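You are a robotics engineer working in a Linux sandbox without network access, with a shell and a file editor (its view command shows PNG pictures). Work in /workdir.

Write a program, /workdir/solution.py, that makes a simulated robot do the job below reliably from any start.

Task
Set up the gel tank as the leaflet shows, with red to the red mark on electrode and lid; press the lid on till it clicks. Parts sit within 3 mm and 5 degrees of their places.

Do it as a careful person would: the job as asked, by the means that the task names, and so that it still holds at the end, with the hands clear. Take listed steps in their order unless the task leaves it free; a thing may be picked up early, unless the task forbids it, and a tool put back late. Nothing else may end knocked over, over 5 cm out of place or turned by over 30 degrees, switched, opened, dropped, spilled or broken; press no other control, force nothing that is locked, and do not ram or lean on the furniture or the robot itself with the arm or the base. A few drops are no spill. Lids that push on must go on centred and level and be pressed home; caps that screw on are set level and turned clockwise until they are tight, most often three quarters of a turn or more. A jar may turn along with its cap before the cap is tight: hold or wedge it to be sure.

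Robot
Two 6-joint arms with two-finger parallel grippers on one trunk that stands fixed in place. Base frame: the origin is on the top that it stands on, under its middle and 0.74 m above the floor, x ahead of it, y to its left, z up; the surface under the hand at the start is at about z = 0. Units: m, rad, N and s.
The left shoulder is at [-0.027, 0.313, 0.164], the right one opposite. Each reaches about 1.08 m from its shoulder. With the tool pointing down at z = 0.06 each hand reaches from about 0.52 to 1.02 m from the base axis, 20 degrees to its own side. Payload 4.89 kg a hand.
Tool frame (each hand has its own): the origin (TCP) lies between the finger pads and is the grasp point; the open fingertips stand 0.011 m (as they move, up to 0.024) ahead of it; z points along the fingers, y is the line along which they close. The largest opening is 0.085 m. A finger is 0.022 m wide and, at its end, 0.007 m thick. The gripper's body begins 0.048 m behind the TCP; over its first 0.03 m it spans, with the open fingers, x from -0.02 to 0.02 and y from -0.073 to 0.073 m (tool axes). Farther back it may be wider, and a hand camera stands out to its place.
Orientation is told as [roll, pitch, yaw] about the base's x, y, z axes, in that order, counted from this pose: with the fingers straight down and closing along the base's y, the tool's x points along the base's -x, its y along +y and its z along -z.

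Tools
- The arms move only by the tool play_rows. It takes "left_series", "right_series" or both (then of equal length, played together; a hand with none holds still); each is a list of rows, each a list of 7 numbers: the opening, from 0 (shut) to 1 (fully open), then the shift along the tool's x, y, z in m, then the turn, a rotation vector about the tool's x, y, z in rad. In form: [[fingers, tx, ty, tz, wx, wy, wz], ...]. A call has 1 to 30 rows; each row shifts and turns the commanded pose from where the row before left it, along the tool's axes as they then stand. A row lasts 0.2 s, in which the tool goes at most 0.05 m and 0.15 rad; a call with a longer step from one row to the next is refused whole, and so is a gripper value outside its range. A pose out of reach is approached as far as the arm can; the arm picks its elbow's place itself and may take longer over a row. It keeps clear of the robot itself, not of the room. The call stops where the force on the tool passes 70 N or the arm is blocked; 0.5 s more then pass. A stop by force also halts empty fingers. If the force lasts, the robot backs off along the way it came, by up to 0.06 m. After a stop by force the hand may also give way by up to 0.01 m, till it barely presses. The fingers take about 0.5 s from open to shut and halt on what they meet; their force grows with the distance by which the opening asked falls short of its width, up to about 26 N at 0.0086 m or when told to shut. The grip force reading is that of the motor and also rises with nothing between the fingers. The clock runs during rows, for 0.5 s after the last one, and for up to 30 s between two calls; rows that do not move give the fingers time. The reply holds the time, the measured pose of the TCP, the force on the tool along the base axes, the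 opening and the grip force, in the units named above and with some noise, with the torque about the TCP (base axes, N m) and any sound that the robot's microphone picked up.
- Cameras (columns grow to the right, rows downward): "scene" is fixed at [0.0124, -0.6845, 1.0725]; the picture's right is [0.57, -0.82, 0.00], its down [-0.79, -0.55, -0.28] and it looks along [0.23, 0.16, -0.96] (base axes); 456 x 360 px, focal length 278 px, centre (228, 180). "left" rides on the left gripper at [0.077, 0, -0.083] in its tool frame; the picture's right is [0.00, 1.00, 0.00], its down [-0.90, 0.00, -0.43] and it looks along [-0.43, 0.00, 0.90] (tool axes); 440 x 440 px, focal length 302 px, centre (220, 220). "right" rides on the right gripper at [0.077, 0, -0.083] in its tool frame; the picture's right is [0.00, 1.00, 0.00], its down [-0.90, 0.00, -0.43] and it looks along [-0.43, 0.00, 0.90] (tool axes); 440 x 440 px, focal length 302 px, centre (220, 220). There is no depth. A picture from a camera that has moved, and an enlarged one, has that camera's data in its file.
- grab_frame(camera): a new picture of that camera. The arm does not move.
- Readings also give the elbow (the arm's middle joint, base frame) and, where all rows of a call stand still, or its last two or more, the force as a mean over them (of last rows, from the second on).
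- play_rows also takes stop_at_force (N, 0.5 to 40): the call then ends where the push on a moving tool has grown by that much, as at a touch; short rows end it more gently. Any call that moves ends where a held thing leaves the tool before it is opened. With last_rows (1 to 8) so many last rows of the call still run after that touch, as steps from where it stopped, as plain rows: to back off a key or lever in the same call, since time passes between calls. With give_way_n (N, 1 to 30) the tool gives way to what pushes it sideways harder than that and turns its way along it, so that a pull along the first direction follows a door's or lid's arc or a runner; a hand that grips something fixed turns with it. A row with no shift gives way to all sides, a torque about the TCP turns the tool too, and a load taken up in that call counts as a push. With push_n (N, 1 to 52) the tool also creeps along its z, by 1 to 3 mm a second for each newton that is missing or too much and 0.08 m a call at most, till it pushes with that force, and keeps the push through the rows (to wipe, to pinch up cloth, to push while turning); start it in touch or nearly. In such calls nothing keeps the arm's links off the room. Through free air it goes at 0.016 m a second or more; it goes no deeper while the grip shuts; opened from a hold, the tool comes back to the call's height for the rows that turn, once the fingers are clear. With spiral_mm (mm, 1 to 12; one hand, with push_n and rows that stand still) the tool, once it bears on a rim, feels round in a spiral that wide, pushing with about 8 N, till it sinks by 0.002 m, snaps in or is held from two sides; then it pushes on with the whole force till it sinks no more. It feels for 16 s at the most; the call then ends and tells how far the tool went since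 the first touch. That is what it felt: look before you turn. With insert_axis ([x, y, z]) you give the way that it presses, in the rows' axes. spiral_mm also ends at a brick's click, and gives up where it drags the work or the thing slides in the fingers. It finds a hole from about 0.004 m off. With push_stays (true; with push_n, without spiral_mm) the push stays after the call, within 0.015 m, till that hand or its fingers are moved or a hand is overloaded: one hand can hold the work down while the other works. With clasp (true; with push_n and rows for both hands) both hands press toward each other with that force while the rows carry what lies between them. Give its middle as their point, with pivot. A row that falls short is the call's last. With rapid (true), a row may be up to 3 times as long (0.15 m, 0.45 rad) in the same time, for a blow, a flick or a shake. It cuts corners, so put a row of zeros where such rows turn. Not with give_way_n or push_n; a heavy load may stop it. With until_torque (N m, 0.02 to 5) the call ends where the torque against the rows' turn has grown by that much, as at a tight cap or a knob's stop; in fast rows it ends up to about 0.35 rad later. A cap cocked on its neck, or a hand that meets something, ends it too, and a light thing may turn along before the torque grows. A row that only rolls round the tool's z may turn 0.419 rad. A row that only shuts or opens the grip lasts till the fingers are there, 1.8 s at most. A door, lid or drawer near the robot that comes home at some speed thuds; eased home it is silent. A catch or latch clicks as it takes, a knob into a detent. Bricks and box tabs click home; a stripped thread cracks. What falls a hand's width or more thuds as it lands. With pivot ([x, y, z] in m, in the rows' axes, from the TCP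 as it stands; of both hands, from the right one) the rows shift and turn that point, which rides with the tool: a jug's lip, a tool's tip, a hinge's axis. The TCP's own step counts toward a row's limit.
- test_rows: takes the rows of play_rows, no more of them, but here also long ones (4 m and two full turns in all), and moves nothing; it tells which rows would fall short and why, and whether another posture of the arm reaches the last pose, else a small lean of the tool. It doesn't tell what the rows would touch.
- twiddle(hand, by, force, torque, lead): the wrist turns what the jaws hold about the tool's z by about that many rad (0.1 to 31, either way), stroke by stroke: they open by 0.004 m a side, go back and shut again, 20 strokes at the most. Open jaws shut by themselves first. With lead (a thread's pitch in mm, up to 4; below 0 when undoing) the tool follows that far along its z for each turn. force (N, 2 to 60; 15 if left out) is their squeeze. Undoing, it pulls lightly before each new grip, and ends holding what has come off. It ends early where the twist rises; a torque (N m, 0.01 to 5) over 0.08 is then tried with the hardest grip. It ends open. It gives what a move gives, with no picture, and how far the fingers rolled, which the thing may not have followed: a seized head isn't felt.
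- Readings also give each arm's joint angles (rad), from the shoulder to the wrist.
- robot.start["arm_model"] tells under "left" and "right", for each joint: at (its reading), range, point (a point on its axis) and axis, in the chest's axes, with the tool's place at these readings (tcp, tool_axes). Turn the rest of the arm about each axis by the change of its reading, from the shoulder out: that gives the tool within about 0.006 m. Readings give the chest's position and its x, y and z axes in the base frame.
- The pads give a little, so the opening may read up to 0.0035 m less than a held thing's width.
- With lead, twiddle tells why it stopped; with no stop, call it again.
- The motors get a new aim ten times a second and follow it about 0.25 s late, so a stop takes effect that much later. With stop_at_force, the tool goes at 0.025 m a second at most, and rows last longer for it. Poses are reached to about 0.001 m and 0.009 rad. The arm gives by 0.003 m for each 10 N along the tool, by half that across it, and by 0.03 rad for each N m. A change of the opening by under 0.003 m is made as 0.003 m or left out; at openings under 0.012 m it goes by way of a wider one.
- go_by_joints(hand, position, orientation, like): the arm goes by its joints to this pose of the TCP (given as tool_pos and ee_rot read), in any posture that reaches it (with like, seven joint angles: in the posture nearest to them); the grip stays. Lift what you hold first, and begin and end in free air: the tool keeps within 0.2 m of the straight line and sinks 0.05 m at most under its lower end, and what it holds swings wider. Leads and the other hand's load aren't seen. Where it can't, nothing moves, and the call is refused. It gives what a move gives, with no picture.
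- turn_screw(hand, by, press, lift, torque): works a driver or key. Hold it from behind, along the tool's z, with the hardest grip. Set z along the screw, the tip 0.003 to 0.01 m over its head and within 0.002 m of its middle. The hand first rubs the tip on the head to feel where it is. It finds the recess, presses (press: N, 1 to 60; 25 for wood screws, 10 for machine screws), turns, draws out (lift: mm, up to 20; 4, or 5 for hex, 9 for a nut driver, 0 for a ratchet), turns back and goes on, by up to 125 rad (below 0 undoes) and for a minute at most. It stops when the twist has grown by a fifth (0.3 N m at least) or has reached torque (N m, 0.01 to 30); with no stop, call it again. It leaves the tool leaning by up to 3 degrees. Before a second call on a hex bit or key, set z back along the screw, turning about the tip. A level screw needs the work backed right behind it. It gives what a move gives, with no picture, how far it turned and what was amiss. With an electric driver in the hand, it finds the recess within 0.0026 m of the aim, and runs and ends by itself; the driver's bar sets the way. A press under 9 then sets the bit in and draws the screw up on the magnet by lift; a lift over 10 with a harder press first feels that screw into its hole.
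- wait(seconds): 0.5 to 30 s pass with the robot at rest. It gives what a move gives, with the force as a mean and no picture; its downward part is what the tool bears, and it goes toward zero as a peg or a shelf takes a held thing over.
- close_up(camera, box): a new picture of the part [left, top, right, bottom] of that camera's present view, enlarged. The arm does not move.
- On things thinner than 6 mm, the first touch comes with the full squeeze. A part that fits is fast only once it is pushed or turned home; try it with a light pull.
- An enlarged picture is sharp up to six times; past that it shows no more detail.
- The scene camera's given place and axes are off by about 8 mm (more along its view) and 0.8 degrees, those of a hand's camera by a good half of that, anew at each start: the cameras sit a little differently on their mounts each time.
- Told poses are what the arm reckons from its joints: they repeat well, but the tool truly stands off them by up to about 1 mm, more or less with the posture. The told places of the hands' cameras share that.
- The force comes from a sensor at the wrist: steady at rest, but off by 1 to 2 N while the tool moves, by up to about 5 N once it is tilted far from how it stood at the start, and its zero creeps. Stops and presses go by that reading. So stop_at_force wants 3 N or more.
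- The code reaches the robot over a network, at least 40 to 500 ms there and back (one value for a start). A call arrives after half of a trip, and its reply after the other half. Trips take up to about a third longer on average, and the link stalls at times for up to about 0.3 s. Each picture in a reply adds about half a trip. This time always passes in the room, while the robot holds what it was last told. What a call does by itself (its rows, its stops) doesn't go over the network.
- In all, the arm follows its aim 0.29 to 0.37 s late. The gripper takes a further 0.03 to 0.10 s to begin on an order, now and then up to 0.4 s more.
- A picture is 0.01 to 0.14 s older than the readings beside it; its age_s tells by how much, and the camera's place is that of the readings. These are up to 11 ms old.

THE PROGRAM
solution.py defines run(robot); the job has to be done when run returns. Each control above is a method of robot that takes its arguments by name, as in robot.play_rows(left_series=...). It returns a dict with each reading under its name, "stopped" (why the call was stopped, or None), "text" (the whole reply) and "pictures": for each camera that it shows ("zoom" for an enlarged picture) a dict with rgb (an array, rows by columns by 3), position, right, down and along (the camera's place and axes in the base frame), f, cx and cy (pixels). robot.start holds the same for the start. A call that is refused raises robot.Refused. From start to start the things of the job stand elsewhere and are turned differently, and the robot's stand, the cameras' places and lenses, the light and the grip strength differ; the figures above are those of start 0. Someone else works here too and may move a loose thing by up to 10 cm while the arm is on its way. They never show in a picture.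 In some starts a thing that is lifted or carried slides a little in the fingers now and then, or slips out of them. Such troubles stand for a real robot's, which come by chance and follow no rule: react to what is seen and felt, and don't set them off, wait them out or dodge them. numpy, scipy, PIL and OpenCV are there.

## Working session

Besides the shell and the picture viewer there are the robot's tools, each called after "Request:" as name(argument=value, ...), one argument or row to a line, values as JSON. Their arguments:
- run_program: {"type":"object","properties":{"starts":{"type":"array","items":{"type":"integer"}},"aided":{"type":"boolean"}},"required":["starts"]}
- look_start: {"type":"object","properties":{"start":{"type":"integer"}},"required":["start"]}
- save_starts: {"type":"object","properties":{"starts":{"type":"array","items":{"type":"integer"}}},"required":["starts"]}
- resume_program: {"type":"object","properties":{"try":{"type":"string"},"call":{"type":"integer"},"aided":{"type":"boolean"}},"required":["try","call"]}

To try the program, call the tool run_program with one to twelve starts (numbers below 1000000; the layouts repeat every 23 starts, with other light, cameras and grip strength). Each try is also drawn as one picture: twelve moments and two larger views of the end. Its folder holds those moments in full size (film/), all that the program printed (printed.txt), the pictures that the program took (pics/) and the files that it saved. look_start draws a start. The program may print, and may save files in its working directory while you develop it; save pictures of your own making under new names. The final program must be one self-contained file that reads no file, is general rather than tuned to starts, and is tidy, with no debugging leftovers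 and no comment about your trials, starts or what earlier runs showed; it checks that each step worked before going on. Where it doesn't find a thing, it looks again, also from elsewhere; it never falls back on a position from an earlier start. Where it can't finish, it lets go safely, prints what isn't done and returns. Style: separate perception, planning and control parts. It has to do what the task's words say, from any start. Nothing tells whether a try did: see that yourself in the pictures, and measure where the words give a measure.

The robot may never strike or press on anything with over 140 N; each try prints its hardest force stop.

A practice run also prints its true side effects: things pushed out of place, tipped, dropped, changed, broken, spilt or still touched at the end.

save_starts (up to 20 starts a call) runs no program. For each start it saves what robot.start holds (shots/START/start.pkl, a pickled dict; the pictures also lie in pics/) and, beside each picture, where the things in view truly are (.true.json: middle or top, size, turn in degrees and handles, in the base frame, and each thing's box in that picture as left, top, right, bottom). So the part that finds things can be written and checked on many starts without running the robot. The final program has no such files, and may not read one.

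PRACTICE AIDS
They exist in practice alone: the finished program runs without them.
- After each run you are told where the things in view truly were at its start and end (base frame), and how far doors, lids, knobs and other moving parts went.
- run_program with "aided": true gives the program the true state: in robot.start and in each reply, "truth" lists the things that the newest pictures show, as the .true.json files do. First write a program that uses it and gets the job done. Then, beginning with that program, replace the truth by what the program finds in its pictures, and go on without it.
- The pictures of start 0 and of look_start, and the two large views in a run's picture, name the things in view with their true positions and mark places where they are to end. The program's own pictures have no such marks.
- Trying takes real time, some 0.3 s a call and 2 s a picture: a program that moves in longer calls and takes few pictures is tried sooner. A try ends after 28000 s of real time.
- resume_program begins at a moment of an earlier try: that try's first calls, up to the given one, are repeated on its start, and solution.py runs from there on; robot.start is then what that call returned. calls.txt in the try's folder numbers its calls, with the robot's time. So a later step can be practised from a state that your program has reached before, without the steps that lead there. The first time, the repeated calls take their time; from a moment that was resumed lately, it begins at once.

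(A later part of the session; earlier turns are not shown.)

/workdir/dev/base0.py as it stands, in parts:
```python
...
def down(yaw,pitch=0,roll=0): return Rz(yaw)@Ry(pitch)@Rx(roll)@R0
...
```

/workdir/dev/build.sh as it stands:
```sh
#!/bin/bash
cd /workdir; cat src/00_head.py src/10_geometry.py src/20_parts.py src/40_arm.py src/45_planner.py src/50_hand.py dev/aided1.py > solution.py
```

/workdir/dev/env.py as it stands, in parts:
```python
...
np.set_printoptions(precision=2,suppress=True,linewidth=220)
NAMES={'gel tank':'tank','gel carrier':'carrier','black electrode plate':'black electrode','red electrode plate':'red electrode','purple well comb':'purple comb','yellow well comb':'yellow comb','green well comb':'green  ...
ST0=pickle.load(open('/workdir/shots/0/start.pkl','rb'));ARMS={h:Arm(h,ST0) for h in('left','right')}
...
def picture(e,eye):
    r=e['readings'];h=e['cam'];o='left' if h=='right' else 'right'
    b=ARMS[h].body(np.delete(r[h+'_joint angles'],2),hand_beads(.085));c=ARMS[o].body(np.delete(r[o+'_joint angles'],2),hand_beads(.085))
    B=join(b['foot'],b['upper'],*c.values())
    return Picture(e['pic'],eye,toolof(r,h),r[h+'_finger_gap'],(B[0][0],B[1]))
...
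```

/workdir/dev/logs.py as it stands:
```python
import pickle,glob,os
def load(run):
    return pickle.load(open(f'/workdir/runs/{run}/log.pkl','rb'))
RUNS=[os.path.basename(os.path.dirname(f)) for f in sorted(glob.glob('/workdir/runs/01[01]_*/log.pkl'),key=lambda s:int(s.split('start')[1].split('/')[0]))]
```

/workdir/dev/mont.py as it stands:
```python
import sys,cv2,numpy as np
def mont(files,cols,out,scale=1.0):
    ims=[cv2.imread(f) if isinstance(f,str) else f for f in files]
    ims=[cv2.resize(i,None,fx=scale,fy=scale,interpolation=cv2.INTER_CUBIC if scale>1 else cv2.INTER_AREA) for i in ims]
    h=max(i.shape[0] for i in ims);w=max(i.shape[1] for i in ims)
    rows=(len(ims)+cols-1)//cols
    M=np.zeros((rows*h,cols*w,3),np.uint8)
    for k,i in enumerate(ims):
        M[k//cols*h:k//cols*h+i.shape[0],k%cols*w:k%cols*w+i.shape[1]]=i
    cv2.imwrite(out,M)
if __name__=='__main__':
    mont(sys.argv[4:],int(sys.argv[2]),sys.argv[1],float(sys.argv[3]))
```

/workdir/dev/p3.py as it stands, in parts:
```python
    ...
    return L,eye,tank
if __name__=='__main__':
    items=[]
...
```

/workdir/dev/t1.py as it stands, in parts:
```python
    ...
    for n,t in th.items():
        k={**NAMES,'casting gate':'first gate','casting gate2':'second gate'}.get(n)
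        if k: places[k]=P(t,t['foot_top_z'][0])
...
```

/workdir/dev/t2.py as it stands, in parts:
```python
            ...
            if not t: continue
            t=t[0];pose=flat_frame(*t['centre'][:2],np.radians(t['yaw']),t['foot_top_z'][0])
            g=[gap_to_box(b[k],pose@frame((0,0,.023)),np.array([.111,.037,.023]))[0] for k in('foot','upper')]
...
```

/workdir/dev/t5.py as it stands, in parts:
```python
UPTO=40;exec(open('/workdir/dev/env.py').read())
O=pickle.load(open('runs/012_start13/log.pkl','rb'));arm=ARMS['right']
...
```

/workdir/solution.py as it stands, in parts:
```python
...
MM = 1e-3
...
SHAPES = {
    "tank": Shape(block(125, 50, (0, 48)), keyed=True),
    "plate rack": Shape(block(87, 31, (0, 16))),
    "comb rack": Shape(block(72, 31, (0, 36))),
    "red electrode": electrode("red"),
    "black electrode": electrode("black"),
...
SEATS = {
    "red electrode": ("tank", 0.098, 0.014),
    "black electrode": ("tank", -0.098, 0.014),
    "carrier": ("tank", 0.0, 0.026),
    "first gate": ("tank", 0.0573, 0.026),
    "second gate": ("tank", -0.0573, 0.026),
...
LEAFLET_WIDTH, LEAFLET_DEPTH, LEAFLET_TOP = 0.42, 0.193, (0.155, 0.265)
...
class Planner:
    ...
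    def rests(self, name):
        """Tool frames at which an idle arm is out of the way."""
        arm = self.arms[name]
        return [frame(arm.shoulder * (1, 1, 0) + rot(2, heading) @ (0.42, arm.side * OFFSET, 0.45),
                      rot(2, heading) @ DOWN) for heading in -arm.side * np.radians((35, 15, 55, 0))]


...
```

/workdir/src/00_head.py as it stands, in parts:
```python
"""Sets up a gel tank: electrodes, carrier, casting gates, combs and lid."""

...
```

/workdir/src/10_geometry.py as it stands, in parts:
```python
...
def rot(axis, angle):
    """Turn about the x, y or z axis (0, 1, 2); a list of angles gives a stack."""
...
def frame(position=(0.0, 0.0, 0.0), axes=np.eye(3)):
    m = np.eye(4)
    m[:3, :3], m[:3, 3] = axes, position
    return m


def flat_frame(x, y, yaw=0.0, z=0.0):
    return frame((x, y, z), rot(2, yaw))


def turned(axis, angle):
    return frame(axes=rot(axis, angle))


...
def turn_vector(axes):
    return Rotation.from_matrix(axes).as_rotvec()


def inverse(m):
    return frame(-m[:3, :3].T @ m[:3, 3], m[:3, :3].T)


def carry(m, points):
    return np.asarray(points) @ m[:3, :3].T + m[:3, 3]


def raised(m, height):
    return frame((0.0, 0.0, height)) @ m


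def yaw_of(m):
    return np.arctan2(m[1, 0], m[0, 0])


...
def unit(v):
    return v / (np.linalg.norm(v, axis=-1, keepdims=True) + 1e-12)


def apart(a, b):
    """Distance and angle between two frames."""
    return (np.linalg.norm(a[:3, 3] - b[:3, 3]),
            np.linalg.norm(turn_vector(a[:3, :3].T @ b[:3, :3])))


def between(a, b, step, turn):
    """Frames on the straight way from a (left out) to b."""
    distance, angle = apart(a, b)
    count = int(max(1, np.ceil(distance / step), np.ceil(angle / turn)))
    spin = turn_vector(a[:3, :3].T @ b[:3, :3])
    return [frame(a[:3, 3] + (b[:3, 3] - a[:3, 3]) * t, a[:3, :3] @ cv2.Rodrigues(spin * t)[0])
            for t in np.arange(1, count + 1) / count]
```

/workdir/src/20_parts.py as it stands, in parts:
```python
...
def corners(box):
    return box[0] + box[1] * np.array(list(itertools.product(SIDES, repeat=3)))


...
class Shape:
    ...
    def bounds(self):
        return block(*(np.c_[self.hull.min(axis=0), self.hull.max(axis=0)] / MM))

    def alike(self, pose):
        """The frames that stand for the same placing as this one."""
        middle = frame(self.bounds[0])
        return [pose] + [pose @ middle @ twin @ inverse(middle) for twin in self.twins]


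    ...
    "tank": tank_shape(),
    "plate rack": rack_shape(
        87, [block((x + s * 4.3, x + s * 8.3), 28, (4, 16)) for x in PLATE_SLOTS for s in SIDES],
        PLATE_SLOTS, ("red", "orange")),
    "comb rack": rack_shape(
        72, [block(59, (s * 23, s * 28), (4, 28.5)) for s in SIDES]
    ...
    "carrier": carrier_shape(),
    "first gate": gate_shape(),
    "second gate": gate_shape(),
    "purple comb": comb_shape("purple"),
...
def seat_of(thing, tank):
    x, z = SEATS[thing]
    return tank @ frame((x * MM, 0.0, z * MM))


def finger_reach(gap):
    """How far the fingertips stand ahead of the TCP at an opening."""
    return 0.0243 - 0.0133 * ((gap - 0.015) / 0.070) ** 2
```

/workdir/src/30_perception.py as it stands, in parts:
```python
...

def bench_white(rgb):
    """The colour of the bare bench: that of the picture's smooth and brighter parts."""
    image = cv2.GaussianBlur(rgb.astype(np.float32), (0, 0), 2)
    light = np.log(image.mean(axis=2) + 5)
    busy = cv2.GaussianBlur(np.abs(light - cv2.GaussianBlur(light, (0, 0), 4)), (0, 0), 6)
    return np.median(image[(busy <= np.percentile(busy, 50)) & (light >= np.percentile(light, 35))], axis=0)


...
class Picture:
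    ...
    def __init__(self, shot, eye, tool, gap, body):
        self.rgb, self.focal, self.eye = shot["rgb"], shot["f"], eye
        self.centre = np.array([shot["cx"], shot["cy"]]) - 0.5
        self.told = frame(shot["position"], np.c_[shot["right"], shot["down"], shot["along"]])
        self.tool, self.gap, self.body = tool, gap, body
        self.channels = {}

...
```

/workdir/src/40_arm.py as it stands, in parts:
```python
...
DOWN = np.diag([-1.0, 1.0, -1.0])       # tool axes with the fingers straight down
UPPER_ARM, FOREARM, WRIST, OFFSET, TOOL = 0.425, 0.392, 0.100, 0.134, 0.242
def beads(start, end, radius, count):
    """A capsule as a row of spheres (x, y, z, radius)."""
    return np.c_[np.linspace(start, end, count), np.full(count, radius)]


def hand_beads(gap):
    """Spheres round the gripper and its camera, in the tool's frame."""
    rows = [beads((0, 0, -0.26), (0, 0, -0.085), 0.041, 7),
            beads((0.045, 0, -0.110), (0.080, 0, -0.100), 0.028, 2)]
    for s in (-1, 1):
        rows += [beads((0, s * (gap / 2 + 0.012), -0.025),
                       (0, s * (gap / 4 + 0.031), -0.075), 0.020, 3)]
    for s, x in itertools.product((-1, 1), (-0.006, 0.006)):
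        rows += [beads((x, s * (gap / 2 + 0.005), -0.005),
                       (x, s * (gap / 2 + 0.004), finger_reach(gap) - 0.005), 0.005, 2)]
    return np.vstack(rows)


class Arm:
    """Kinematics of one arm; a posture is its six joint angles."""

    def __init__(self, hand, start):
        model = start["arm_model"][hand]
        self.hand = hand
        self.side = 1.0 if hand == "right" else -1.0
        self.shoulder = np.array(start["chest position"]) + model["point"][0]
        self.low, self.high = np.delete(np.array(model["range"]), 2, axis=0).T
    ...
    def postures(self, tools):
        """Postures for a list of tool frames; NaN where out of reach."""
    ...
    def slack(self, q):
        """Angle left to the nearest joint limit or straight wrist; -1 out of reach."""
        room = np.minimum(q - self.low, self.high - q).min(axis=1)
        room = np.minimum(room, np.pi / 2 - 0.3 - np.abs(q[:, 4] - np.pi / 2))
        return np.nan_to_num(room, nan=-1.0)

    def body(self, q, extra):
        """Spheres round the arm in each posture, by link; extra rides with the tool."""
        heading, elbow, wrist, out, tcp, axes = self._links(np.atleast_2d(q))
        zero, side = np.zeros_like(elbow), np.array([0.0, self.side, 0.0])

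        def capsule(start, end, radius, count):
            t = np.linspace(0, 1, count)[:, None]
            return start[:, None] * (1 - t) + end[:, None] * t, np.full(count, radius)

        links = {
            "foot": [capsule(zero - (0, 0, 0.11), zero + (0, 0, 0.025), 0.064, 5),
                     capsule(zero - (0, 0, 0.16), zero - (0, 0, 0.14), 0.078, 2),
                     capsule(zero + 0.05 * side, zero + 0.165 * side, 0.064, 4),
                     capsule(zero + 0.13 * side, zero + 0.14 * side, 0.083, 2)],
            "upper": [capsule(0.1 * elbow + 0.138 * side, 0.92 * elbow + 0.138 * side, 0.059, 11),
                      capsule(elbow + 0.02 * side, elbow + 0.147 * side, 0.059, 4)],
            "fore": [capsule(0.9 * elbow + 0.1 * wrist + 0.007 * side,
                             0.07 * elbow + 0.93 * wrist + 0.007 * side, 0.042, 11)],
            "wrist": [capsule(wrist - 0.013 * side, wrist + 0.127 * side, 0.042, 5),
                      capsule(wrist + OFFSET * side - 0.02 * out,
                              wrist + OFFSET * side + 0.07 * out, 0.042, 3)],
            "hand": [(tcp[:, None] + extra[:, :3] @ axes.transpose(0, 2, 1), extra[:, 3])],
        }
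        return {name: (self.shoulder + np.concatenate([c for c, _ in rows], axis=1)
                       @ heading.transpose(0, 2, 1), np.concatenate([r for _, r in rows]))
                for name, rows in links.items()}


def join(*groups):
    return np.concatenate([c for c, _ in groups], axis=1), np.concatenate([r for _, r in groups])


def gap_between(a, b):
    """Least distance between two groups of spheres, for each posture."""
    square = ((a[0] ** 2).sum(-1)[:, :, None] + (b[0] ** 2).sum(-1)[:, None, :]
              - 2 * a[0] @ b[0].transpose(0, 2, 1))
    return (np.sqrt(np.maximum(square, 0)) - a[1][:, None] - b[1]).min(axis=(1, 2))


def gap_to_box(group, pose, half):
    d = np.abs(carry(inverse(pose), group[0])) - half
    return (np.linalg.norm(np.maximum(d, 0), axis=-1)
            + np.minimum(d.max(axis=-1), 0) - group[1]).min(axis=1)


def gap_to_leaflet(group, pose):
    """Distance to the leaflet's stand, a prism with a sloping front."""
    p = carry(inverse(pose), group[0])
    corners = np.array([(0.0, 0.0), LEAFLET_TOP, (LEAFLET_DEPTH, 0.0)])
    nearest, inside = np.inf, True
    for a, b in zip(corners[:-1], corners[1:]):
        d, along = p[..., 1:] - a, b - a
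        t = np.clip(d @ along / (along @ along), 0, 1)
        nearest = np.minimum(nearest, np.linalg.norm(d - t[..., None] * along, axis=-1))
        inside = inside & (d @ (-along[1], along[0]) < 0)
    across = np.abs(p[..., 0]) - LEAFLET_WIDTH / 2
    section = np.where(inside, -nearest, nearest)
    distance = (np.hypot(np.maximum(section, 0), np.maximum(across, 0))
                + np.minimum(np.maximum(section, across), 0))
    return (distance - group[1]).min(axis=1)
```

```bash
cd /workdir && python3 - <<'EOF'
s=open('src/40_arm.py').read()
a=s.index("def hand_beads");b=s.index("class Arm:")
s=s[:a]+'''PALM = np.vstack([beads((0, 0, -0.26), (0, 0, -0.085), 0.041, 7),
                  beads((0.045, 0, -0.110), (0.080, 0, -0.100), 0.028, 2)])


def hand_beads(gap):
    """Spheres round the gripper and its camera, in the tool's frame."""
    links = [beads((0, s * (gap / 2 + 0.012), -0.025), (0, s * (gap / 4 + 0.031), -0.075), 0.020, 3)
             for s in SIDES]
    tips = [beads((x, s * (gap / 2 + 0.005), -0.005), (x, s * (gap / 2 + 0.004), finger_reach(gap) - 0.005),
                  0.005, 2) for s in SIDES for x in (-0.006, 0.006)]
    return np.vstack([PALM] + links + tips)


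def finger_beads(gap, inset=0.0):
    """A finer model of the gripper for tight places; inset takes a layer off its pads."""
    half, tip = gap / 2 / MM, finger_reach(gap) / MM
    pad = itertools.product(np.linspace(-11, 11, 5), (half + inset / MM, half + 7), (tip, tip - 9, tip - 18))
    link = [(x, y, z) for x in (-13, 0, 13)
            for y, z in ((half + 14, tip - 16), (half + 21, tip - 38), (half / 2 + 50, -58))]
    points = np.array([*pad, *link]) * MM
    return np.vstack([np.c_[points * (1, s, 1), np.zeros(len(points))] for s in SIDES] + [PALM[4:]])


def placed(spheres, frames):
    """Spheres that ride with each of the frames, as (centres, radii)."""
    frames = np.reshape(frames, (-1, 4, 4))
    return frames[:, None, :3, 3] + spheres[:, :3] @ frames[:, :3, :3].transpose(0, 2, 1), spheres[:, 3]


'''+s[b:]
a=s.index("def gap_to_box");b=s.index("def gap_to_leaflet")
s=s[:a]+'''def gap_to_bench(group):
    return (group[0][..., 2] - group[1]).min(axis=1)


def gap_to_boxes(group, pose, boxes):
    """Least distance to boxes given in a frame, for each posture."""
    centres, least = carry(inverse(pose), group[0]).astype(np.float32), np.inf
    for middle, half in np.float32(boxes):
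        outside = np.maximum(np.abs(centres - middle) - half, 0)
        least = np.minimum(least, np.einsum("nmi,nmi->nm", outside, outside))
    return (np.sqrt(least) - group[1]).min(axis=1)


'''+s[b:]
s=s.replace('''    corners = np.array([(0.0, 0.0), LEAFLET_TOP, (LEAFLET_DEPTH, 0.0)])
    nearest, inside = np.inf, True
    for a, b in zip(corners[:-1], corners[1:]):''','''    front, back, top = np.array(LEAFLET_SIDE) * MM
    nearest, inside = np.inf, True
    for a, b in ((front, top), (top, back)):''').replace("LEAFLET_WIDTH / 2","LEAFLET_WIDTH * MM / 2")
s=s.replace('''    def body(self, q, extra):
        """Spheres round the arm in each posture, by link; extra rides with the tool."""
        heading,''','''    def body(self, q, gap):
        """Spheres round the arm in each posture, by link."""
        hand = hand_beads(gap)
        heading,''').replace('''"hand": [(tcp[:, None] + extra[:, :3] @ axes.transpose(0, 2, 1), extra[:, 3])],''','''"hand": [(tcp[:, None] + hand[:, :3] @ axes.transpose(0, 2, 1), hand[:, 3])],''')
open('src/40_arm.py','w').write(s)
EOF
sed -i 's/hand_beads(.085))/.085)/g' dev/env.py
cat > src/45_planner.py <<'EOF'


# ---------------------------------------------------------------------------
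# Planning: grasps, paths and viewpoints
# ---------------------------------------------------------------------------

MAST = placed(np.vstack([beads((-0.01, 0, 0.05), (-0.16, 0, 0.80), 0.06, 13),
                         beads((0, -0.02, 0.08), (0, 0.02, 0.08), 0.09, 2),
                         beads((-0.16, 0, 0.85), (-0.08, 0, 1.0), 0.12, 3)]), np.eye(4))
FULL_OPENING = 0.085
UNSEEN_HEIGHT = 0.29    # nothing on the bench is taller
TRAVEL_HEIGHT = 0.09    # the hand and its load keep over this where they can
ROOMY = 0.035           # more clearance than this earns nothing
TIGHT = 0.005           # less clearance than this rules a pose out
FINGER_ROOM = 0.0018    # what the fingers keep from the things beside a part
STANDOFF = 0.05         # the hand comes to a part, and leaves it, along its fingers from this far
LIFT = 0.05
BEST_MERIT = 0.073


@cache
def load_beads(shape):
    """Spheres that fill a part, in its own frame."""
    middle, half = shape.bounds
    radius = np.clip(half.min(), 0.008, 0.014)
    inner = np.maximum(half - 0.8 * radius, 0)
    grid = np.array(list(itertools.product(*(np.linspace(-h, h, int(np.ceil(h / 0.013)) + 1) for h in inner))))
    filled = gap_to_boxes((middle + grid[:, None], 0.0), np.eye(4), shape.solids) < 0.8 * radius
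    return np.c_[middle + grid, np.full(len(grid), radius)][filled]


def backed_off(tool, distance=STANDOFF):
    return tool @ frame((0.0, 0.0, -distance))


def fingers_free(tools, pinch, pose, boxes, inset=0.0):
    """Which tool frames keep the fingers, open and shut on the part, off the boxes."""
    spheres = np.vstack([finger_beads(pinch.opening), finger_beads(pinch.width, inset)])
    return gap_to_boxes(placed(spheres, tools), pose, boxes) > FINGER_ROOM


@dataclass
class Grasps:
    """All ways of closing the fingers on one piece of a part."""
    frames: np.ndarray      # the tool in the part's frame
    families: np.ndarray    # alike but for their depth
    firmness: np.ndarray    # 0 to 1, by the area that the pads bear on
    levers: np.ndarray      # from the middle of that area to the part's middle


@cache
def grasps_on(shape, pinch):
    middle, half = pinch.piece
    closing, found = np.eye(3)[pinch.axis], []
    pad = np.array(list(itertools.product(np.arange(-10, 11, 2), [0], -np.arange(0.5, 37, 1)))) * MM
    for angle, side in itertools.product(np.radians(np.arange(0, 360, 7.5)), np.arange(-40, 41, 5) * MM):
        along = rot(pinch.axis, angle) @ np.roll(closing, 1)
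        axes = np.c_[np.cross(closing, along), closing, along]
        extent = np.abs(along) @ half
        tips = side * axes[:, 0] + np.arange(-extent, extent + 0.01, 1.5 * MM)[:, None] * along
        points = tips[:, None] + pad @ axes.T
        bearing = (np.abs(points) < half).all(axis=2)
        areas = 2.0 * bearing.sum(axis=1)
        for i in np.flatnonzero((areas >= 20) & ~bearing[:, pad[:, 2] < -0.026].any(axis=1)):
            found.append((frame(middle + tips[i] - finger_reach(pinch.width) * along, axes), angle * 1e3 + side,
                          np.sqrt(min(areas[i] / 420, 1)) - 1e-5 * areas[i],
                          shape.bounds[0] - middle - points[i, bearing[i]].mean(axis=0)))
    columns = [np.array(column) for column in zip(*found)]
    free = fingers_free(columns[0], pinch, np.eye(4), shape.solids, 2.5 * MM)
    return Grasps(*(column[free] for column in columns))


@dataclass
class Move:
    """One way to take a part and set it down."""
    pinch: Pinch
    grasp: np.ndarray       # the tool in the part's frame
    goal: np.ndarray        # the part's frame when it is let go
    merit: float


def looking_at(target, distance, axes, camera):
    """The tool frame with these axes whose camera has the target in its picture's middle."""
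    camera = frame(axes=axes) @ camera
    return frame(target - distance * camera[:3, 2] - camera[:3, 3], axes)


class Planner:
    """Plans for the working hand among the things whose places are known."""

    def __init__(self, hand, idle, places):
        self.hand, self.idle, self.arm, self.places = hand, idle, hand.arm, places
        self.barred = []        # tool frames that turned out not to work
        self.random = np.random.default_rng(0)

    def idle_body(self):
        return join(*self.idle.arm.body(self.idle.posture, self.idle.gap).values())

    def clearance(self, q, gap, load=None, close=False):
        """Free space round the arm in each posture; -1 where the joints can't take it.

        The load is given as spheres in the base frame. With close, the fingers and
        the load are not held off the bench and the job's small things.
        """
        q = np.atleast_2d(q)
        result = np.full(len(q), -1.0)
        valid = self.arm.slack(q) > 0.04
        if not valid.any():
            return result
        body = self.arm.body(q[valid], gap)
        end = body["hand"]
        if load is not None:
            end = join(end, (np.broadcast_to(load[0], (len(q),) + load[0].shape[1:])[valid], load[1]))
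        outer = join(end, body["wrist"], body["fore"])
        moving = join(outer, body["upper"])
        bulky = outer[1] > (0.025 if close else 0.0)
        gaps = [gap_between(join(end, body["wrist"]), body["foot"]), gap_between(end, body["upper"]),
                gap_between((end[0][:, 4:], end[1][4:]), body["fore"]), gap_between(moving, MAST),
                gap_between(moving, self.idle_body()) - 0.015, gap_to_bench((outer[0][:, bulky], outer[1][bulky]))]
        if "leaflet" in self.places:
            gaps.append(gap_to_leaflet(moving, self.places["leaflet"]))
        else:
            gaps.append(gap_to_bench(outer) - UNSEEN_HEIGHT + ROOMY)
        if not close:
            gaps += [gap_to_boxes(end, pose, [SHAPES[thing].bounds])
                     for thing, pose in self.places.items() if thing != "leaflet"]
        result[valid] = np.min(gaps, axis=0)
        return result

    def room(self, tools, gap, load=None, close=False):
        return self.clearance(self.arm.postures(tools), gap, load, close)

    def path(self, goal, load=None):
        """Tool frames that lead to the goal clear of everything, or None.

        The load is given as spheres in the tool's frame.
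        """
        arm, gap, start = self.arm, self.hand.opening, self.hand.posture
        end = arm.postures(goal)[0]
        if not np.isfinite(end).all():
            return None
        riding = hand_beads(gap) if load is None else np.vstack([hand_beads(gap), load])

        def room(q):
            return self.clearance(q, gap, None if load is None else placed(load, arm.tools(q)))

        def sweep(stops):
            return np.vstack([np.linspace(a, b, int(np.abs(b - a).max() / 0.035) + 2)[1:]
                              for a, b in zip(stops[:-1], stops[1:])])

        def cost(stops):
            q = sweep(stops)
            tools = arm.tools(q)
            spots = np.vstack([self.hand.aim[:3, 3], tools[:, :3, 3]])
            strides = np.linalg.norm(np.diff(spots, axis=0), axis=1)
            due = np.minimum(ends[0] + 0.2 * np.linalg.norm(spots[1:] - spots[0], axis=1),
                             ends[1] + 0.2 * np.linalg.norm(spots[1:] - spots[-1], axis=1))
            free = room(q)
            if (free < np.minimum(due - 0.003, TIGHT)).any():
                return np.inf
            short = max(np.max(np.minimum(due, ROOMY) - free) - 0.003, 0)
            low = np.maximum(TRAVEL_HEIGHT - gap_to_bench(placed(riding, tools)), 0) @ strides
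            return 60 * short + 80 * low + 0.004 * len(q) + strides.sum()

        def lifted(q, height):
            """The posture with the hand raised, and nearer to the shoulder if need be."""
            tool = raised(arm.tools(q)[0], height)
            inward = unit((arm.shoulder - tool[:3, 3]) * (1, 1, 0))
            options = arm.postures([frame(inward * d) @ tool for d in np.arange(0, 0.3, 0.02)])
            return options[np.argmax(arm.slack(options) > 0.05)]

        def routes():
            yield [start, end]
            for height in (0.04, 0.1, 0.2, 0.32):
                for a, b in ((height, 0), (0, height), (height, height)):
                    yield [start, lifted(start, a), lifted(end, b), end]
            for _ in range(250):
                a, b = (lifted(q, self.random.choice((0, 0.03, 0.08, 0.15, 0.25))) for q in (start, end))
                via = a + (b - a) * self.random.uniform(0.1, 0.9)
                yield [start, a, via + self.random.normal(0, (0.3, 0.3, 0.4, 0.3, 0.1, 0.4)), b, end]

        ends = room(np.array([start, end]))
        if ends[1] < -0.004:
            return None
        best, least = None, np.inf
        for count, stops in enumerate(routes()):
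            value = cost(stops) if np.isfinite(stops).all() else np.inf
            if value < least:
                best, least = stops, value
            if least < (0.25 if count < 12 else 1.5 + count / 40):
                break
        if best is None:
            return None
        tools, kept = arm.tools(sweep(best)), [self.hand.aim]
        for tool, following in zip(tools[:-1], tools[1:]):
            distance, angle = apart(kept[-1], following)
            if distance > 0.045 or angle > 0.14:
                kept.append(tool)
        return kept[1:] + [goal]

    def headroom(self, thing, goal):
        """How far over a goal the part has to be to pass over all that stands near it."""
        hull = carry(goal, SHAPES[thing].hull)
        tops = [carry(pose, SHAPES[other].hull)[:, 2].max() for other, pose in self.places.items()
                if other not in (thing, "leaflet")
                and gap_to_boxes((hull[None], 0.0), pose, [SHAPES[other].bounds])[0] < 0.03]
        return max(max(tops, default=0.0) + 0.02 - hull[:, 2].min(), 0.035)

    def fitting(self, thing, pinch, tools):
        """Which tool frames come from above and leave room for the fingers."""
        free = tools[:, 2, 2] < -0.5
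        tips = np.vstack([finger_beads(gap) for gap in (pinch.opening, pinch.width)])
        free[free] = gap_to_bench(placed(tips, tools[free])) > 0.9 * MM
        for other, pose in self.places.items():
            if other not in (thing, "leaflet") and free.any():
                spots = (tools[free][None, :, :3, 3], 0.0)
                boxes = [box for box in SHAPES[other].solids if gap_to_boxes(spots, pose, [box])[0] < 0.1]
                if boxes:
                    free[free] = fingers_free(tools[free], pinch, pose, boxes)
        return free

    def room_at(self, thing, pinch, grasps, pose, height):
        """The arm's least clearance while it takes or leaves a part at a pose, for each grasp."""
        tools = pose @ grasps
        rooms = [self.room(tools, pinch.opening, close=True), self.room(backed_off(tools), pinch.opening, close=True)]
        for rise in (0.5 * height, height):
            load = placed(load_beads(SHAPES[thing]), raised(pose, rise))
            rooms.append(self.room(raised(tools, rise), pinch.width, load, close=True) + 0.003)
        for barred in self.barred:
            like = ((np.linalg.norm(tools[:, :3, 3] - barred[:3, 3], axis=1) < 0.012)
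                    & (np.einsum("nij,ij->n", tools[:, :3, :3], barred[:3, :3]) > 2.95))
            rooms.append(np.where(like, -1.0, 1.0))
        return np.min(rooms, axis=0)

    def best_move(self, thing, pose, goals, memo=None):
        """The best way to bring a part from a pose to one of the goals in one go, or None."""
        shape, best, memo = SHAPES[thing], None, {} if memo is None else memo

        def fits(pinch, place):
            key = pinch, place.tobytes()
            if key not in memo:
                memo[key] = self.fitting(thing, pinch, place @ grasps_on(shape, pinch).frames)
            return memo[key]

        for pinch, goal in itertools.product(shape.pinches, goals):
            if best and best.merit > BEST_MERIT - pinch.penalty:
                continue
            options = grasps_on(shape, pinch)
            merits = 0.02 * options.firmness - pinch.penalty
            for place in (pose, goal):
                tilt = np.arccos(np.clip(-options.frames[:, :3, 2] @ place[2, :3], -1, 1))
                merits = merits - 0.012 * tilt - 0.12 * np.linalg.norm(options.levers @ place[:2, :3].T, axis=1)
            order = np.argsort(-merits)
            order = order[(fits(pinch, pose) & fits(pinch, goal))[order]]
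            order = order[np.sort(np.unique(options.families[order], return_index=True)[1])][:90]
            if not len(order):
                continue
            grasps = np.concatenate([options.frames[order], options.frames[order] @ HALF_TURN])
            merits, room = np.tile(merits[order], 2), self.room_at(thing, pinch, grasps, pose, LIFT)
            able = room > TIGHT
            if able.any():
                there = self.room_at(thing, pinch, grasps[able], goal, self.headroom(thing, goal))
                room[able] = np.minimum(room[able], there)
            first, second = self.arm.postures(pose @ grasps), self.arm.postures(goal @ grasps)
            merits += (np.minimum(room, ROOMY)
                       + 0.06 * np.minimum(np.minimum(self.arm.slack(first), self.arm.slack(second)), 0.3)
                       - 0.0006 * np.abs(first - second).max(axis=1)
                       - 0.0003 * np.abs(first - self.hand.posture).max(axis=1))
            i = np.argmax(np.where(room > TIGHT, merits, -np.inf))
            if room[i] > TIGHT and (best is None or merits[i] > best.merit):
                best = Move(pinch, grasps[i], goal, merits[i])
        return best

    def move_to_seat(self, thing, pose, memo=None):
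        """The best move into the part's seat; it lets go a little over it if it must."""
        seats = SHAPES[thing].alike(seat_of(thing, self.places["tank"]))
        for drop in (0.0, 0.004, 0.008):
            move = self.best_move(thing, pose, [raised(seat, drop) for seat in seats], memo)
            if move:
                move.merit -= 2 * drop
                return move
        return None

    def stopovers(self, thing, near, bare):
        """Poses in which a part can be put down on the bare bench, the nearer ones first."""
        shape, found = SHAPES[thing], []
        rim = np.array([(x, y, 0) for x in np.linspace(-1, 1, 9) for y in np.linspace(-1, 1, 5)])
        for _ in range(1500):
            attitude = turned(2, self.random.uniform(-np.pi, np.pi)) @ shape.rests[self.random.integers(len(shape.rests))]
            hull = carry(attitude, shape.hull)
            spot = near[:2] + self.random.normal(0, self.random.choice((0.03, 0.12, 0.25)), 2)
            pose = frame((*spot - hull[:, :2].mean(axis=0), self.places["tank"][2, 3] - hull[:, 2].min())) @ attitude
            heading = turned(2, np.arctan2(-attitude[0, 1], attitude[1, 1]))
            half = np.ptp(carry(inverse(heading), hull), axis=0) / 2 + 0.025
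            footprint = (*spot, 0.0) + carry(heading, rim * half)
            if 0.27 < np.linalg.norm(spot - self.arm.shoulder[:2]) < 0.8 and bare(footprint).all() and all(
                    gap_to_boxes((footprint[None], 0.0), place, [SHAPES[other].bounds])[0] > 0.005
                    for other, place in self.places.items() if other != thing):
                found.append(pose)
        found = found[:60]
        return sorted(found, key=lambda pose: np.linalg.norm(pose[:2, 3] - near[:2]))

    def move_to_stopover(self, thing, pose, bare):
        """The best move to a place on the bench from which the seat is better reached."""
        best, least, memo = None, -np.inf, {}
        for stop in self.stopovers(thing, pose[:3, 3], bare):
            first = self.best_move(thing, pose, SHAPES[thing].alike(stop), memo)
            if first and first.merit > least:
                second = self.move_to_seat(thing, first.goal, memo)
                merit = min(first.merit, second.merit) if second else first.merit - 1
                if merit > least:
                    best, least = first, merit
            if least > 0.045:
                break
        return best

    def can_leave(self, thing, pinch, grasp, goal):
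        """Whether a part, as it is now held, can be let go at the goal."""
        return (self.fitting(thing, pinch, raised(goal @ grasp, 0.002)[None])[0]
                and self.room_at(thing, pinch, grasp[None], goal, self.headroom(thing, goal))[0] > 0)

    def sight(self, tools, points):
        """Which points the hand's camera sees from each tool frame, with the fingers open."""
        tools = np.reshape(tools, (-1, 4, 4))
        cameras = tools @ self.hand.camera
        rays = points[None] - cameras[:, None, :3, 3]
        local = rays @ cameras[:, :3, :3]
        u, v = (local[..., i] / np.maximum(local[..., 2], 1e-3) for i in (0, 1))
        seen = (np.maximum(np.abs(u), np.abs(v)) < 0.92 * self.hand.field) & (
            (v < 0.1) | (np.abs(u) < np.minimum(0.28, 0.55 - 0.7 * v)))
        body = self.arm.body(self.arm.postures(tools), FULL_OPENING)
        length, rays = np.linalg.norm(rays, axis=-1), unit(rays)
        for centres, radii in (body["foot"], body["upper"], self.idle_body(), MAST):
            towards = centres - cameras[:, None, :3, 3]
            along = rays @ towards.transpose(0, 2, 1)
            near = (towards ** 2).sum(-1)[:, None] - along ** 2 < radii ** 2
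            seen &= ~(near & (along > 0) & (along < length[..., None])).any(axis=2)
        if "leaflet" in self.places:
            for t in np.linspace(0.3, 0.95, 8):
                spots = cameras[:, None, :3, 3] + rays * (length * t)[..., None]
                gaps = gap_to_leaflet((spots.reshape(-1, 1, 3), 0.0), self.places["leaflet"])
                seen &= gaps.reshape(seen.shape) > 0.003
        return seen

    def viewpoints(self, points, distance, axes, taken=(), load=None):
        """Tool frames that show the points, best if turned like the axes and away from views taken."""
        target, heading = points.mean(axis=0), yaw_of(axes @ DOWN)
        like = looking_at(target, distance, axes, self.hand.camera)
        tools = np.array([like] + [
            looking_at(target, distance * far, rot(2, heading + yaw) @ rot(1, pitch) @ rot(0, roll) @ DOWN,
                       self.hand.camera)
            for yaw, pitch, roll, far in itertools.product(
                np.radians(np.arange(0, 360, 30)), (0.45, 0.2, 0.0, -0.2), (0.0, 0.3, -0.3), (1.0, 1.35))])
        room = self.room(tools, self.hand.opening, None if load is None else placed(load, tools))
        able = (room > 2 * TIGHT) & (gap_to_bench(placed(hand_beads(FULL_OPENING), tools)) > TRAVEL_HEIGHT)
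        tools, room = tools[able], room[able]
        if not len(tools):
            return []
        cost = (np.array([0.1 * angle + 0.5 * far for far, angle in (apart(like, tool) for tool in tools)])
                + 1.5 * (1 - self.sight(tools, points).mean(axis=1))
                + 8 * (ROOMY - np.minimum(room, ROOMY))
                + 0.5 * (0.25 - np.minimum(self.arm.slack(self.arm.postures(tools)), 0.25)))
        rays = unit((tools @ self.hand.camera)[:, :3, 3] - target)
        for spot in taken:
            cost += 1.2 * np.maximum(0.6 - np.linalg.norm(rays - unit(spot - target), axis=1), 0)
        return list(tools[np.argsort(cost)[:6]])

    def lookouts(self, cells, weights, taken):
        """High tool frames, those that show most of the weighted cells from above first."""
        arm = self.arm
        tools = np.array([
            frame(arm.shoulder * (1, 1, 0) + rot(2, heading) @ (reach, arm.side * OFFSET, 0.43),
                  rot(2, heading + spin) @ rot(1, pitch) @ DOWN)
            for heading, reach, spin, pitch in itertools.product(
                np.radians(np.arange(-125, 126, 25)), (0.30, 0.45, 0.60), (0.0, 1.4, -1.4, 2.8, -2.8), (0.45, 0.2))])
        tools = tools[self.room(tools, FULL_OPENING) > ROOMY]
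        if not len(tools):
            return []
        cameras = (tools @ self.hand.camera)[:, :3, 3]
        steep = unit(cameras[:, None] - cells[None])[..., 2]
        gain = (self.sight(tools, cells) * np.clip((steep - 0.72) / 0.12, 0, 1)) @ weights
        gain /= 1 + 0.06 * np.abs(arm.postures(tools) - self.hand.posture).max(axis=1)
        for spot in taken:
            gain *= np.clip(np.linalg.norm(cameras - spot, axis=1) / 0.12, 0.1, 1)
        return list(tools[np.argsort(-gain)[:6]])
EOF
cat > src/50_hand.py <<'EOF'


# ---------------------------------------------------------------------------
# Control
# ---------------------------------------------------------------------------

class Hand:
    """Drives one arm, and keeps track of the pose that it was last told."""

    def __init__(self, robot, name):
        self.robot, self.name, self.readings = robot, name, robot.start
        self.arm = Arm(name, robot.start)
        self.aim, self.opening, self.sounds = self.pose, self.gap, []
        shot = robot.start["pictures"][name]
        self.camera = inverse(self.pose) @ camera_frame(shot)
        self.lens = shot["f"], np.array([shot["cx"], shot["cy"]])
        self.field = shot["cx"] / shot["f"]

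    def read(self, key):
        return np.array(self.readings[f"{self.name}_{key}"])

    @property
    def pose(self):
        return frame(self.read("tool_pos"), Rotation.from_euler("xyz", self.read("ee_rot")).as_matrix() @ DOWN)

    @property
    def posture(self):
        return np.delete(self.read("joint angles"), 2)

    @property
    def gap(self):
        return float(self.read("finger_gap"))

    @property
    def force(self):
        return self.read("ft_force")

    def take_in(self, reply):
        """Keeps a reply's readings; returns why its call ended early, or None."""
        self.readings = reply
        if reply.get("heard"):
            self.sounds.append(str(reply["heard"]))
        return reply["stopped"] or ("out of reach" if "out of reach" in reply["text"] else None)

    def play(self, tools, **options):
        """Goes through the tool frames, one a row; returns why it stopped short, or None."""
        for first in range(0, len(tools), 30):
            batch = [self.aim] + list(tools[first:first + 30])
            steps = [inverse(a) @ b for a, b in zip(batch[:-1], batch[1:])]
            rows = [[min(self.opening / FULL_OPENING, 1.0), *step[:3, 3].tolist(),
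                     *turn_vector(step[:3, :3]).tolist()] for step in steps]
            stopped = self.take_in(self.robot.play_rows(**{self.name + "_series": rows}, **options))
            self.follow_up(batch, stopped)
            if stopped:
                return stopped
        return None

    def follow_up(self, batch, stopped):
        """Works out where the aim now lies, from the rows and the measured pose."""
        pose, aim = self.pose, batch[-1]
        if stopped:
            line = [m for a, b in zip(batch[:-1], batch[1:]) for m in [a] + between(a, b, 0.0003, 0.004)]
            aim = min(line, key=lambda m: np.dot(apart(m, pose), (1.0, 0.1)))
        distance, angle = apart(aim, pose)
        pressing = np.linalg.norm(self.force) > 6.0
        self.aim = pose if not pressing and (distance > 0.003 or angle > 0.025) else aim

    def line(self, goal, step=0.02, **options):
        return self.play(between(self.aim, goal, step, 0.1), **options)

    def follow(self, tools):
        frames = [self.aim]
        for tool in tools:
            frames += between(frames[-1], tool, 0.048, 0.145)
        return self.play(frames[1:])

    def true_up(self):
        """Takes out what the hand, in free air, stands off its aim."""
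        goal, self.aim = self.aim, self.pose
        distance, angle = apart(goal, self.aim)
        return self.line(goal) if distance > 0.0003 or angle > 0.004 else None

    def set_opening(self, opening):
        self.opening = opening
        return self.play([self.aim] * 2)

    def wait(self, seconds=0.5):
        return self.take_in(self.robot.wait(seconds=seconds))

    def shoot(self, points=None):
        """A picture from the hand's camera; with points, an enlarged one of where they lie."""
        focal, centre = self.lens
        if points is not None:
            local = carry(inverse(self.pose @ self.camera), points)
            pixels = (centre + focal * local[:, :2] / np.maximum(local[:, 2:], 0.02)).clip(0, 2 * centre)
            half = max(np.ptp(pixels, axis=0).max() / 2 + 25, 75)
            if half < 0.85 * centre.min():
                middle = ((pixels.min(axis=0) + pixels.max(axis=0)) / 2).clip(half, 2 * centre - half)
                box = np.r_[middle - half, middle + half].round().astype(int).tolist()
                return self.robot.close_up(camera=self.name, box=box)["pictures"]["zoom"]
        return self.robot.grab_frame(camera=self.name)["pictures"][self.name]
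EOF
python3 - <<'EOF'
s=open('/workdir/src/30_perception.py').read()
s=s.replace('''        self.told = frame(shot["position"], np.c_[shot["right"], shot["down"], shot["along"]])
''','''        self.told = camera_frame(shot)
''').replace('''def bench_white(rgb):''','''def camera_frame(shot):
    return frame(shot["position"], np.c_[shot["right"], shot["down"], shot["along"]])


def bench_white(rgb):''')
open('/workdir/src/30_perception.py','w').write(s)
EOF
cat > dev/t7.py <<'EOF'
UPTO=50;exec(open('/workdir/dev/env.py').read())
import json
def truth(i):
    th={}
    for k in (i,i+23,i+46,i+69):
      for c in ('scene','left','right'):
        try: T=json.load(open(f'/workdir/shots/{k}/pics/000_{c}.true.json'))['things']
        except: continue
        seen=set()
        for t in T:
            n=t['name']
            if n in seen: n+='2'
            seen.add(n); th.setdefault(n,t)
    return th
class R: pass
def world(i):
    r=R();r.start=pickle.load(open(f'/workdir/shots/{i}/start.pkl','rb'));th=truth(i%23);places={}
    for n,t in th.items():
        k={**NAMES,'casting gate':'first gate','casting gate2':'second gate'}.get(n)
        if k: places[k]=flat_frame(*t['centre'][:2],np.radians(t['yaw']),t['foot_top_z'][0])
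    if 'leaflet' in places: places['leaflet']=places['leaflet']@frame((0,-.0965,0))
    else: places['leaflet']=flat_frame(3,0)
    places['plate rack']=places['red electrode']@frame((-.021,0,-.004))
    places['comb rack']=places['purple comb']@frame((0,0,-.006))
    main='left' if places['tank'][1,3]>0 else 'right';h=Hand(r,main);idle=Hand(r,'left' if main=='right' else 'right')
    a=idle.arm;T=idle.pose
    if np.abs(a.postures(T)[0]-idle.posture).max()<.05:
        hd=rot(2,a.side*idle.posture[0]);T[:3,3]=a.shoulder*(1,1,0)+hd@(.3,a.side*OFFSET,.48);q=a.postures(T)[0]
        idle.readings=dict(idle.readings);idle.readings[idle.name+'_joint angles']=np.insert(q,2,0)
    return h,idle,places
def put(h,T):
    h.readings=dict(h.readings);h.readings[h.name+'_joint angles']=np.insert(h.arm.postures(T)[0],2,0);h.aim=T
if __name__=='__main__':
  for i in eval(sys.argv[1]):
    h,idle,places=world(i);pl=Planner(h,idle,places);out=[];t0=time.time()
    for thing in SEATS:
        if thing not in places: out.append('?'+thing);continue
        for k in range(3):
            pose=places[thing];m=pl.move_to_seat(thing,pose);via=''
            if not m: m=pl.move_to_stopover(thing,pose,lambda p:np.linalg.norm(p[:,:2]-pose[:2,3],axis=1)<.3);via='VIA'
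            if not m: out.append(thing+':NONE');break
            pk=pose@m.grasp;h.opening=m.pinch.opening;p1=pl.path(backed_off(pk));put(h,raised(pk,LIFT));del places[thing];h.opening=m.pinch.width
            ld=load_beads(SHAPES[thing]).copy();ld[:,:3]=carry(inverse(m.grasp),ld[:,:3])
            p2=pl.path(raised(m.goal@m.grasp,pl.headroom(thing,m.goal)),ld);places[thing]=m.goal;put(h,backed_off(m.goal@m.grasp))
            tip=carry(m.grasp,(0,0,finger_reach(m.pinch.width)))*1e3;pi=SHAPES[thing].pinches.index(m.pinch)
            out.append('%s%s%s:%.0f/t%.0f/o%.0f/z%.0f%s%s'%(via,thing[:2],'' if pi==0 else '#%d'%pi,m.merit*1e3,np.degrees(np.arccos(-pk[2,2])),np.hypot(*tip[:2]),tip[2],'' if p1 else ' NOPATH1','' if p2 else ' NOPATH2'))
            if not via: break
    print(i,'%.0fs'%(time.time()-t0),' '.join(out),flush=True)
EOF
export OMP_NUM_THREADS=1 OPENBLAS_NUM_THREADS=1; (timeout 550 python3 dev/t7.py "range(0,23,2)" > /tmp/a.txt 2>&1 & timeout 550 python3 dev/t7.py "range(1,23,2)" > /tmp/b.txt 2>&1; wait); cat /tmp/a.txt /tmp/b.txt
```

```text
0 25s re:58/t7/o1/z37 bl:68/t0/o0/z37 ca:49/t22/o1/z28 fi:62/t22/o5/z23 se:65/t15/o5/z23 pu:63/t15/o7/z22 ye:65/t15/o3/z21 gr:66/t7/o2/z19 li:65/t0/o0/z49
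2 14s re:57/t22/o1/z41 bl:69/t0/o0/z37 ca:58/t0/o0/z24 fi:61/t22/o5/z23 se:67/t0/o0/z22 pu:63/t22/o4/z25 ye:64/t15/o3/z21 gr:66/t15/o3/z21 li#1:45/t15/o4/z51
4 13s re:69/t0/o0/z37 bl:69/t0/o0/z37 ca:47/t0/o15/z24 fi:70/t0/o0/z22 se:71/t0/o0/z22 pu:72/t0/o0/z19 ye:72/t0/o0/z19 gr:72/t0/o0/z19 li:69/t0/o0/z49
6 14s re:70/t0/o0/z37 bl:44/t15/o4/z40 ca:53/t23/o1/z28 fi:68/t0/o0/z22 se:56/t38/o8/z28 pu:66/t7/o2/z19 ye:63/t15/o7/z22 gr:59/t30/o4/z26 li:65/t7/o1/z49
8 11s re:69/t0/o0/z37 bl:69/t0/o0/z37 ca:68/t0/o0/z24 fi:70/t0/o0/z22 se:71/t0/o0/z22 pu:72/t0/o0/z19 ye:72/t0/o0/z19 gr:72/t0/o0/z19 li:69/t0/o0/z49
10 13s re:69/t0/o0/z37 bl:69/t0/o0/z37 ca:54/t23/o1/z28 fi:71/t0/o0/z22 se:69/t0/o0/z22 pu:72/t0/o0/z19 ye:71/t0/o0/z19 gr:71/t0/o0/z19 li:69/t0/o0/z49
12 11s re:70/t0/o0/z37 bl:70/t0/o0/z37 ca:68/t0/o0/z24 fi:72/t0/o0/z22 se:70/t0/o0/z22 pu:72/t0/o0/z19 ye:72/t0/o0/z19 gr:72/t0/o0/z19 li:69/t0/o0/z49
14 11s re:70/t0/o0/z37 bl:70/t0/o0/z37 ca:68/t0/o0/z24 fi:72/t0/o0/z22 se:71/t0/o0/z22 pu:72/t0/o0/z19 ye:72/t0/o0/z19 gr:72/t0/o0/z19 li:70/t0/o0/z49
16 11s re:70/t0/o0/z37 bl:70/t0/o0/z37 ca:68/t0/o0/z24 fi:71/t0/o0/z22 se:72/t0/o0/z22 pu:72/t0/o0/z19 ye:72/t0/o0/z19 gr:72/t0/o0/z19 li:70/t0/o0/z49
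18 11s re:69/t0/o0/z37 bl:70/t0/o0/z37 ca:67/t0/o0/z24 fi:72/t0/o0/z22 se:72/t0/o0/z22 pu:72/t0/o0/z19 ye:73/t0/o0/z19 gr:70/t0/o5/z23 li#1:53/t0/o0/z49
20 11s re:70/t0/o0/z37 bl:70/t0/o0/z37 ca:68/t0/o0/z24 fi:72/t0/o0/z22 se:71/t0/o5/z22 pu:72/t0/o0/z19 ye:72/t0/o0/z19 gr:60/t22/o4/z25 li:69/t0/o0/z49
22 12s re:70/t0/o0/z37 bl:70/t0/o0/z37 ca:68/t0/o0/z24 fi:69/t7/o0/z18 se:69/t7/o0/z18 pu:72/t0/o0/z19 ye:72/t0/o0/z19 gr:72/t0/o0/z19 li:48/t7/o6/z50
1 20s re:70/t0/o0/z37 bl:70/t0/o0/z37 ca:68/t0/o0/z24 fi:70/t0/o0/z22 se:70/t0/o5/z22 pu:69/t0/o0/z19 ye:72/t0/o0/z19 gr:62/t0/o0/z19 li#1:21/t7/o6/z51
3 24s re:70/t0/o0/z37 bl:65/t0/o15/z37 ca#3:2/t23/o28/z24 NOPATH1 NOPATH2 fi:67/t7/o0/z18 se:66/t7/o0/z18 pu:69/t8/o2/z19 ye:69/t8/o2/z19 gr:68/t8/o2/z19 li:69/t0/o0/z49
5 12s re:70/t0/o0/z37 bl:70/t0/o0/z37 ca:55/t7/o4/z26 fi:71/t0/o5/z22 se:68/t7/o0/z18 pu:72/t0/o0/z19 ye:72/t0/o0/z19 gr:62/t22/o4/z25 li:61/t15/o1/z51
7 11s re:70/t0/o0/z37 bl:63/t8/o1/z37 ca:62/t0/o0/z24 fi:71/t0/o0/z22 se:66/t8/o0/z18 pu:69/t0/o0/z19 ye:68/t8/o2/z19 gr:68/t8/o2/z19 li:69/t0/o0/z49
9 13s re:69/t0/o0/z37 bl:61/t0/o15/z37 ca:59/t15/o3/z27 fi:70/t0/o0/z22 se:71/t0/o0/z22 pu:72/t0/o0/z19 ye:72/t0/o0/z19 gr:72/t0/o0/z19 li:58/t15/o9/z51
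11 13s re:62/t8/o1/z37 bl:65/t0/o0/z37 ca:42/t0/o0/z24 fi:65/t15/o5/z23 se:63/t15/o5/z23 pu:66/t15/o3/z21 ye:66/t8/o2/z19 gr:66/t8/o2/z19 li:67/t0/o0/z49
13 12s re:56/t22/o1/z41 bl:69/t0/o0/z37 ca#2:17/t8/o28/z26 fi:60/t22/o5/z23 se:67/t0/o0/z22 pu:62/t22/o4/z25 ye:63/t15/o3/z21 gr:65/t0/o0/z19 li#1:44/t23/o6/z53
15 13s re:65/t8/o1/z37 bl:68/t0/o0/z37 ca:48/t23/o1/z28 fi:67/t8/o0/z18 se:69/t8/o0/z18 pu:68/t8/o2/z19 ye:69/t8/o2/z19 gr:69/t8/o2/z19 li:69/t0/o0/z49
17 11s re:70/t0/o0/z37 bl:70/t0/o0/z37 ca:68/t0/o0/z24 fi:71/t0/o0/z22 se:71/t0/o5/z22 pu:73/t0/o0/z19 ye:73/t0/o0/z19 gr:72/t0/o0/z19 li:61/t0/o0/z49
19 16s re:69/t0/o0/z37 bl:23/t15/o2/z40 ca:56/t22/o1/z28 fi:70/t0/o0/z22 se:47/t30/o4/z24 pu:72/t0/o0/z19 ye:69/t0/o5/z22 gr:55/t0/o5/z22 li:70/t0/o0/z49
21 12s re:69/t0/o0/z37 bl:70/t0/o0/z37 ca:68/t0/o0/z24 fi:70/t0/o0/z22 se:71/t0/o0/z22 pu:72/t0/o0/z19 ye:72/t0/o0/z19 gr:72/t0/o0/z19 li:69/t0/o0/z49
```

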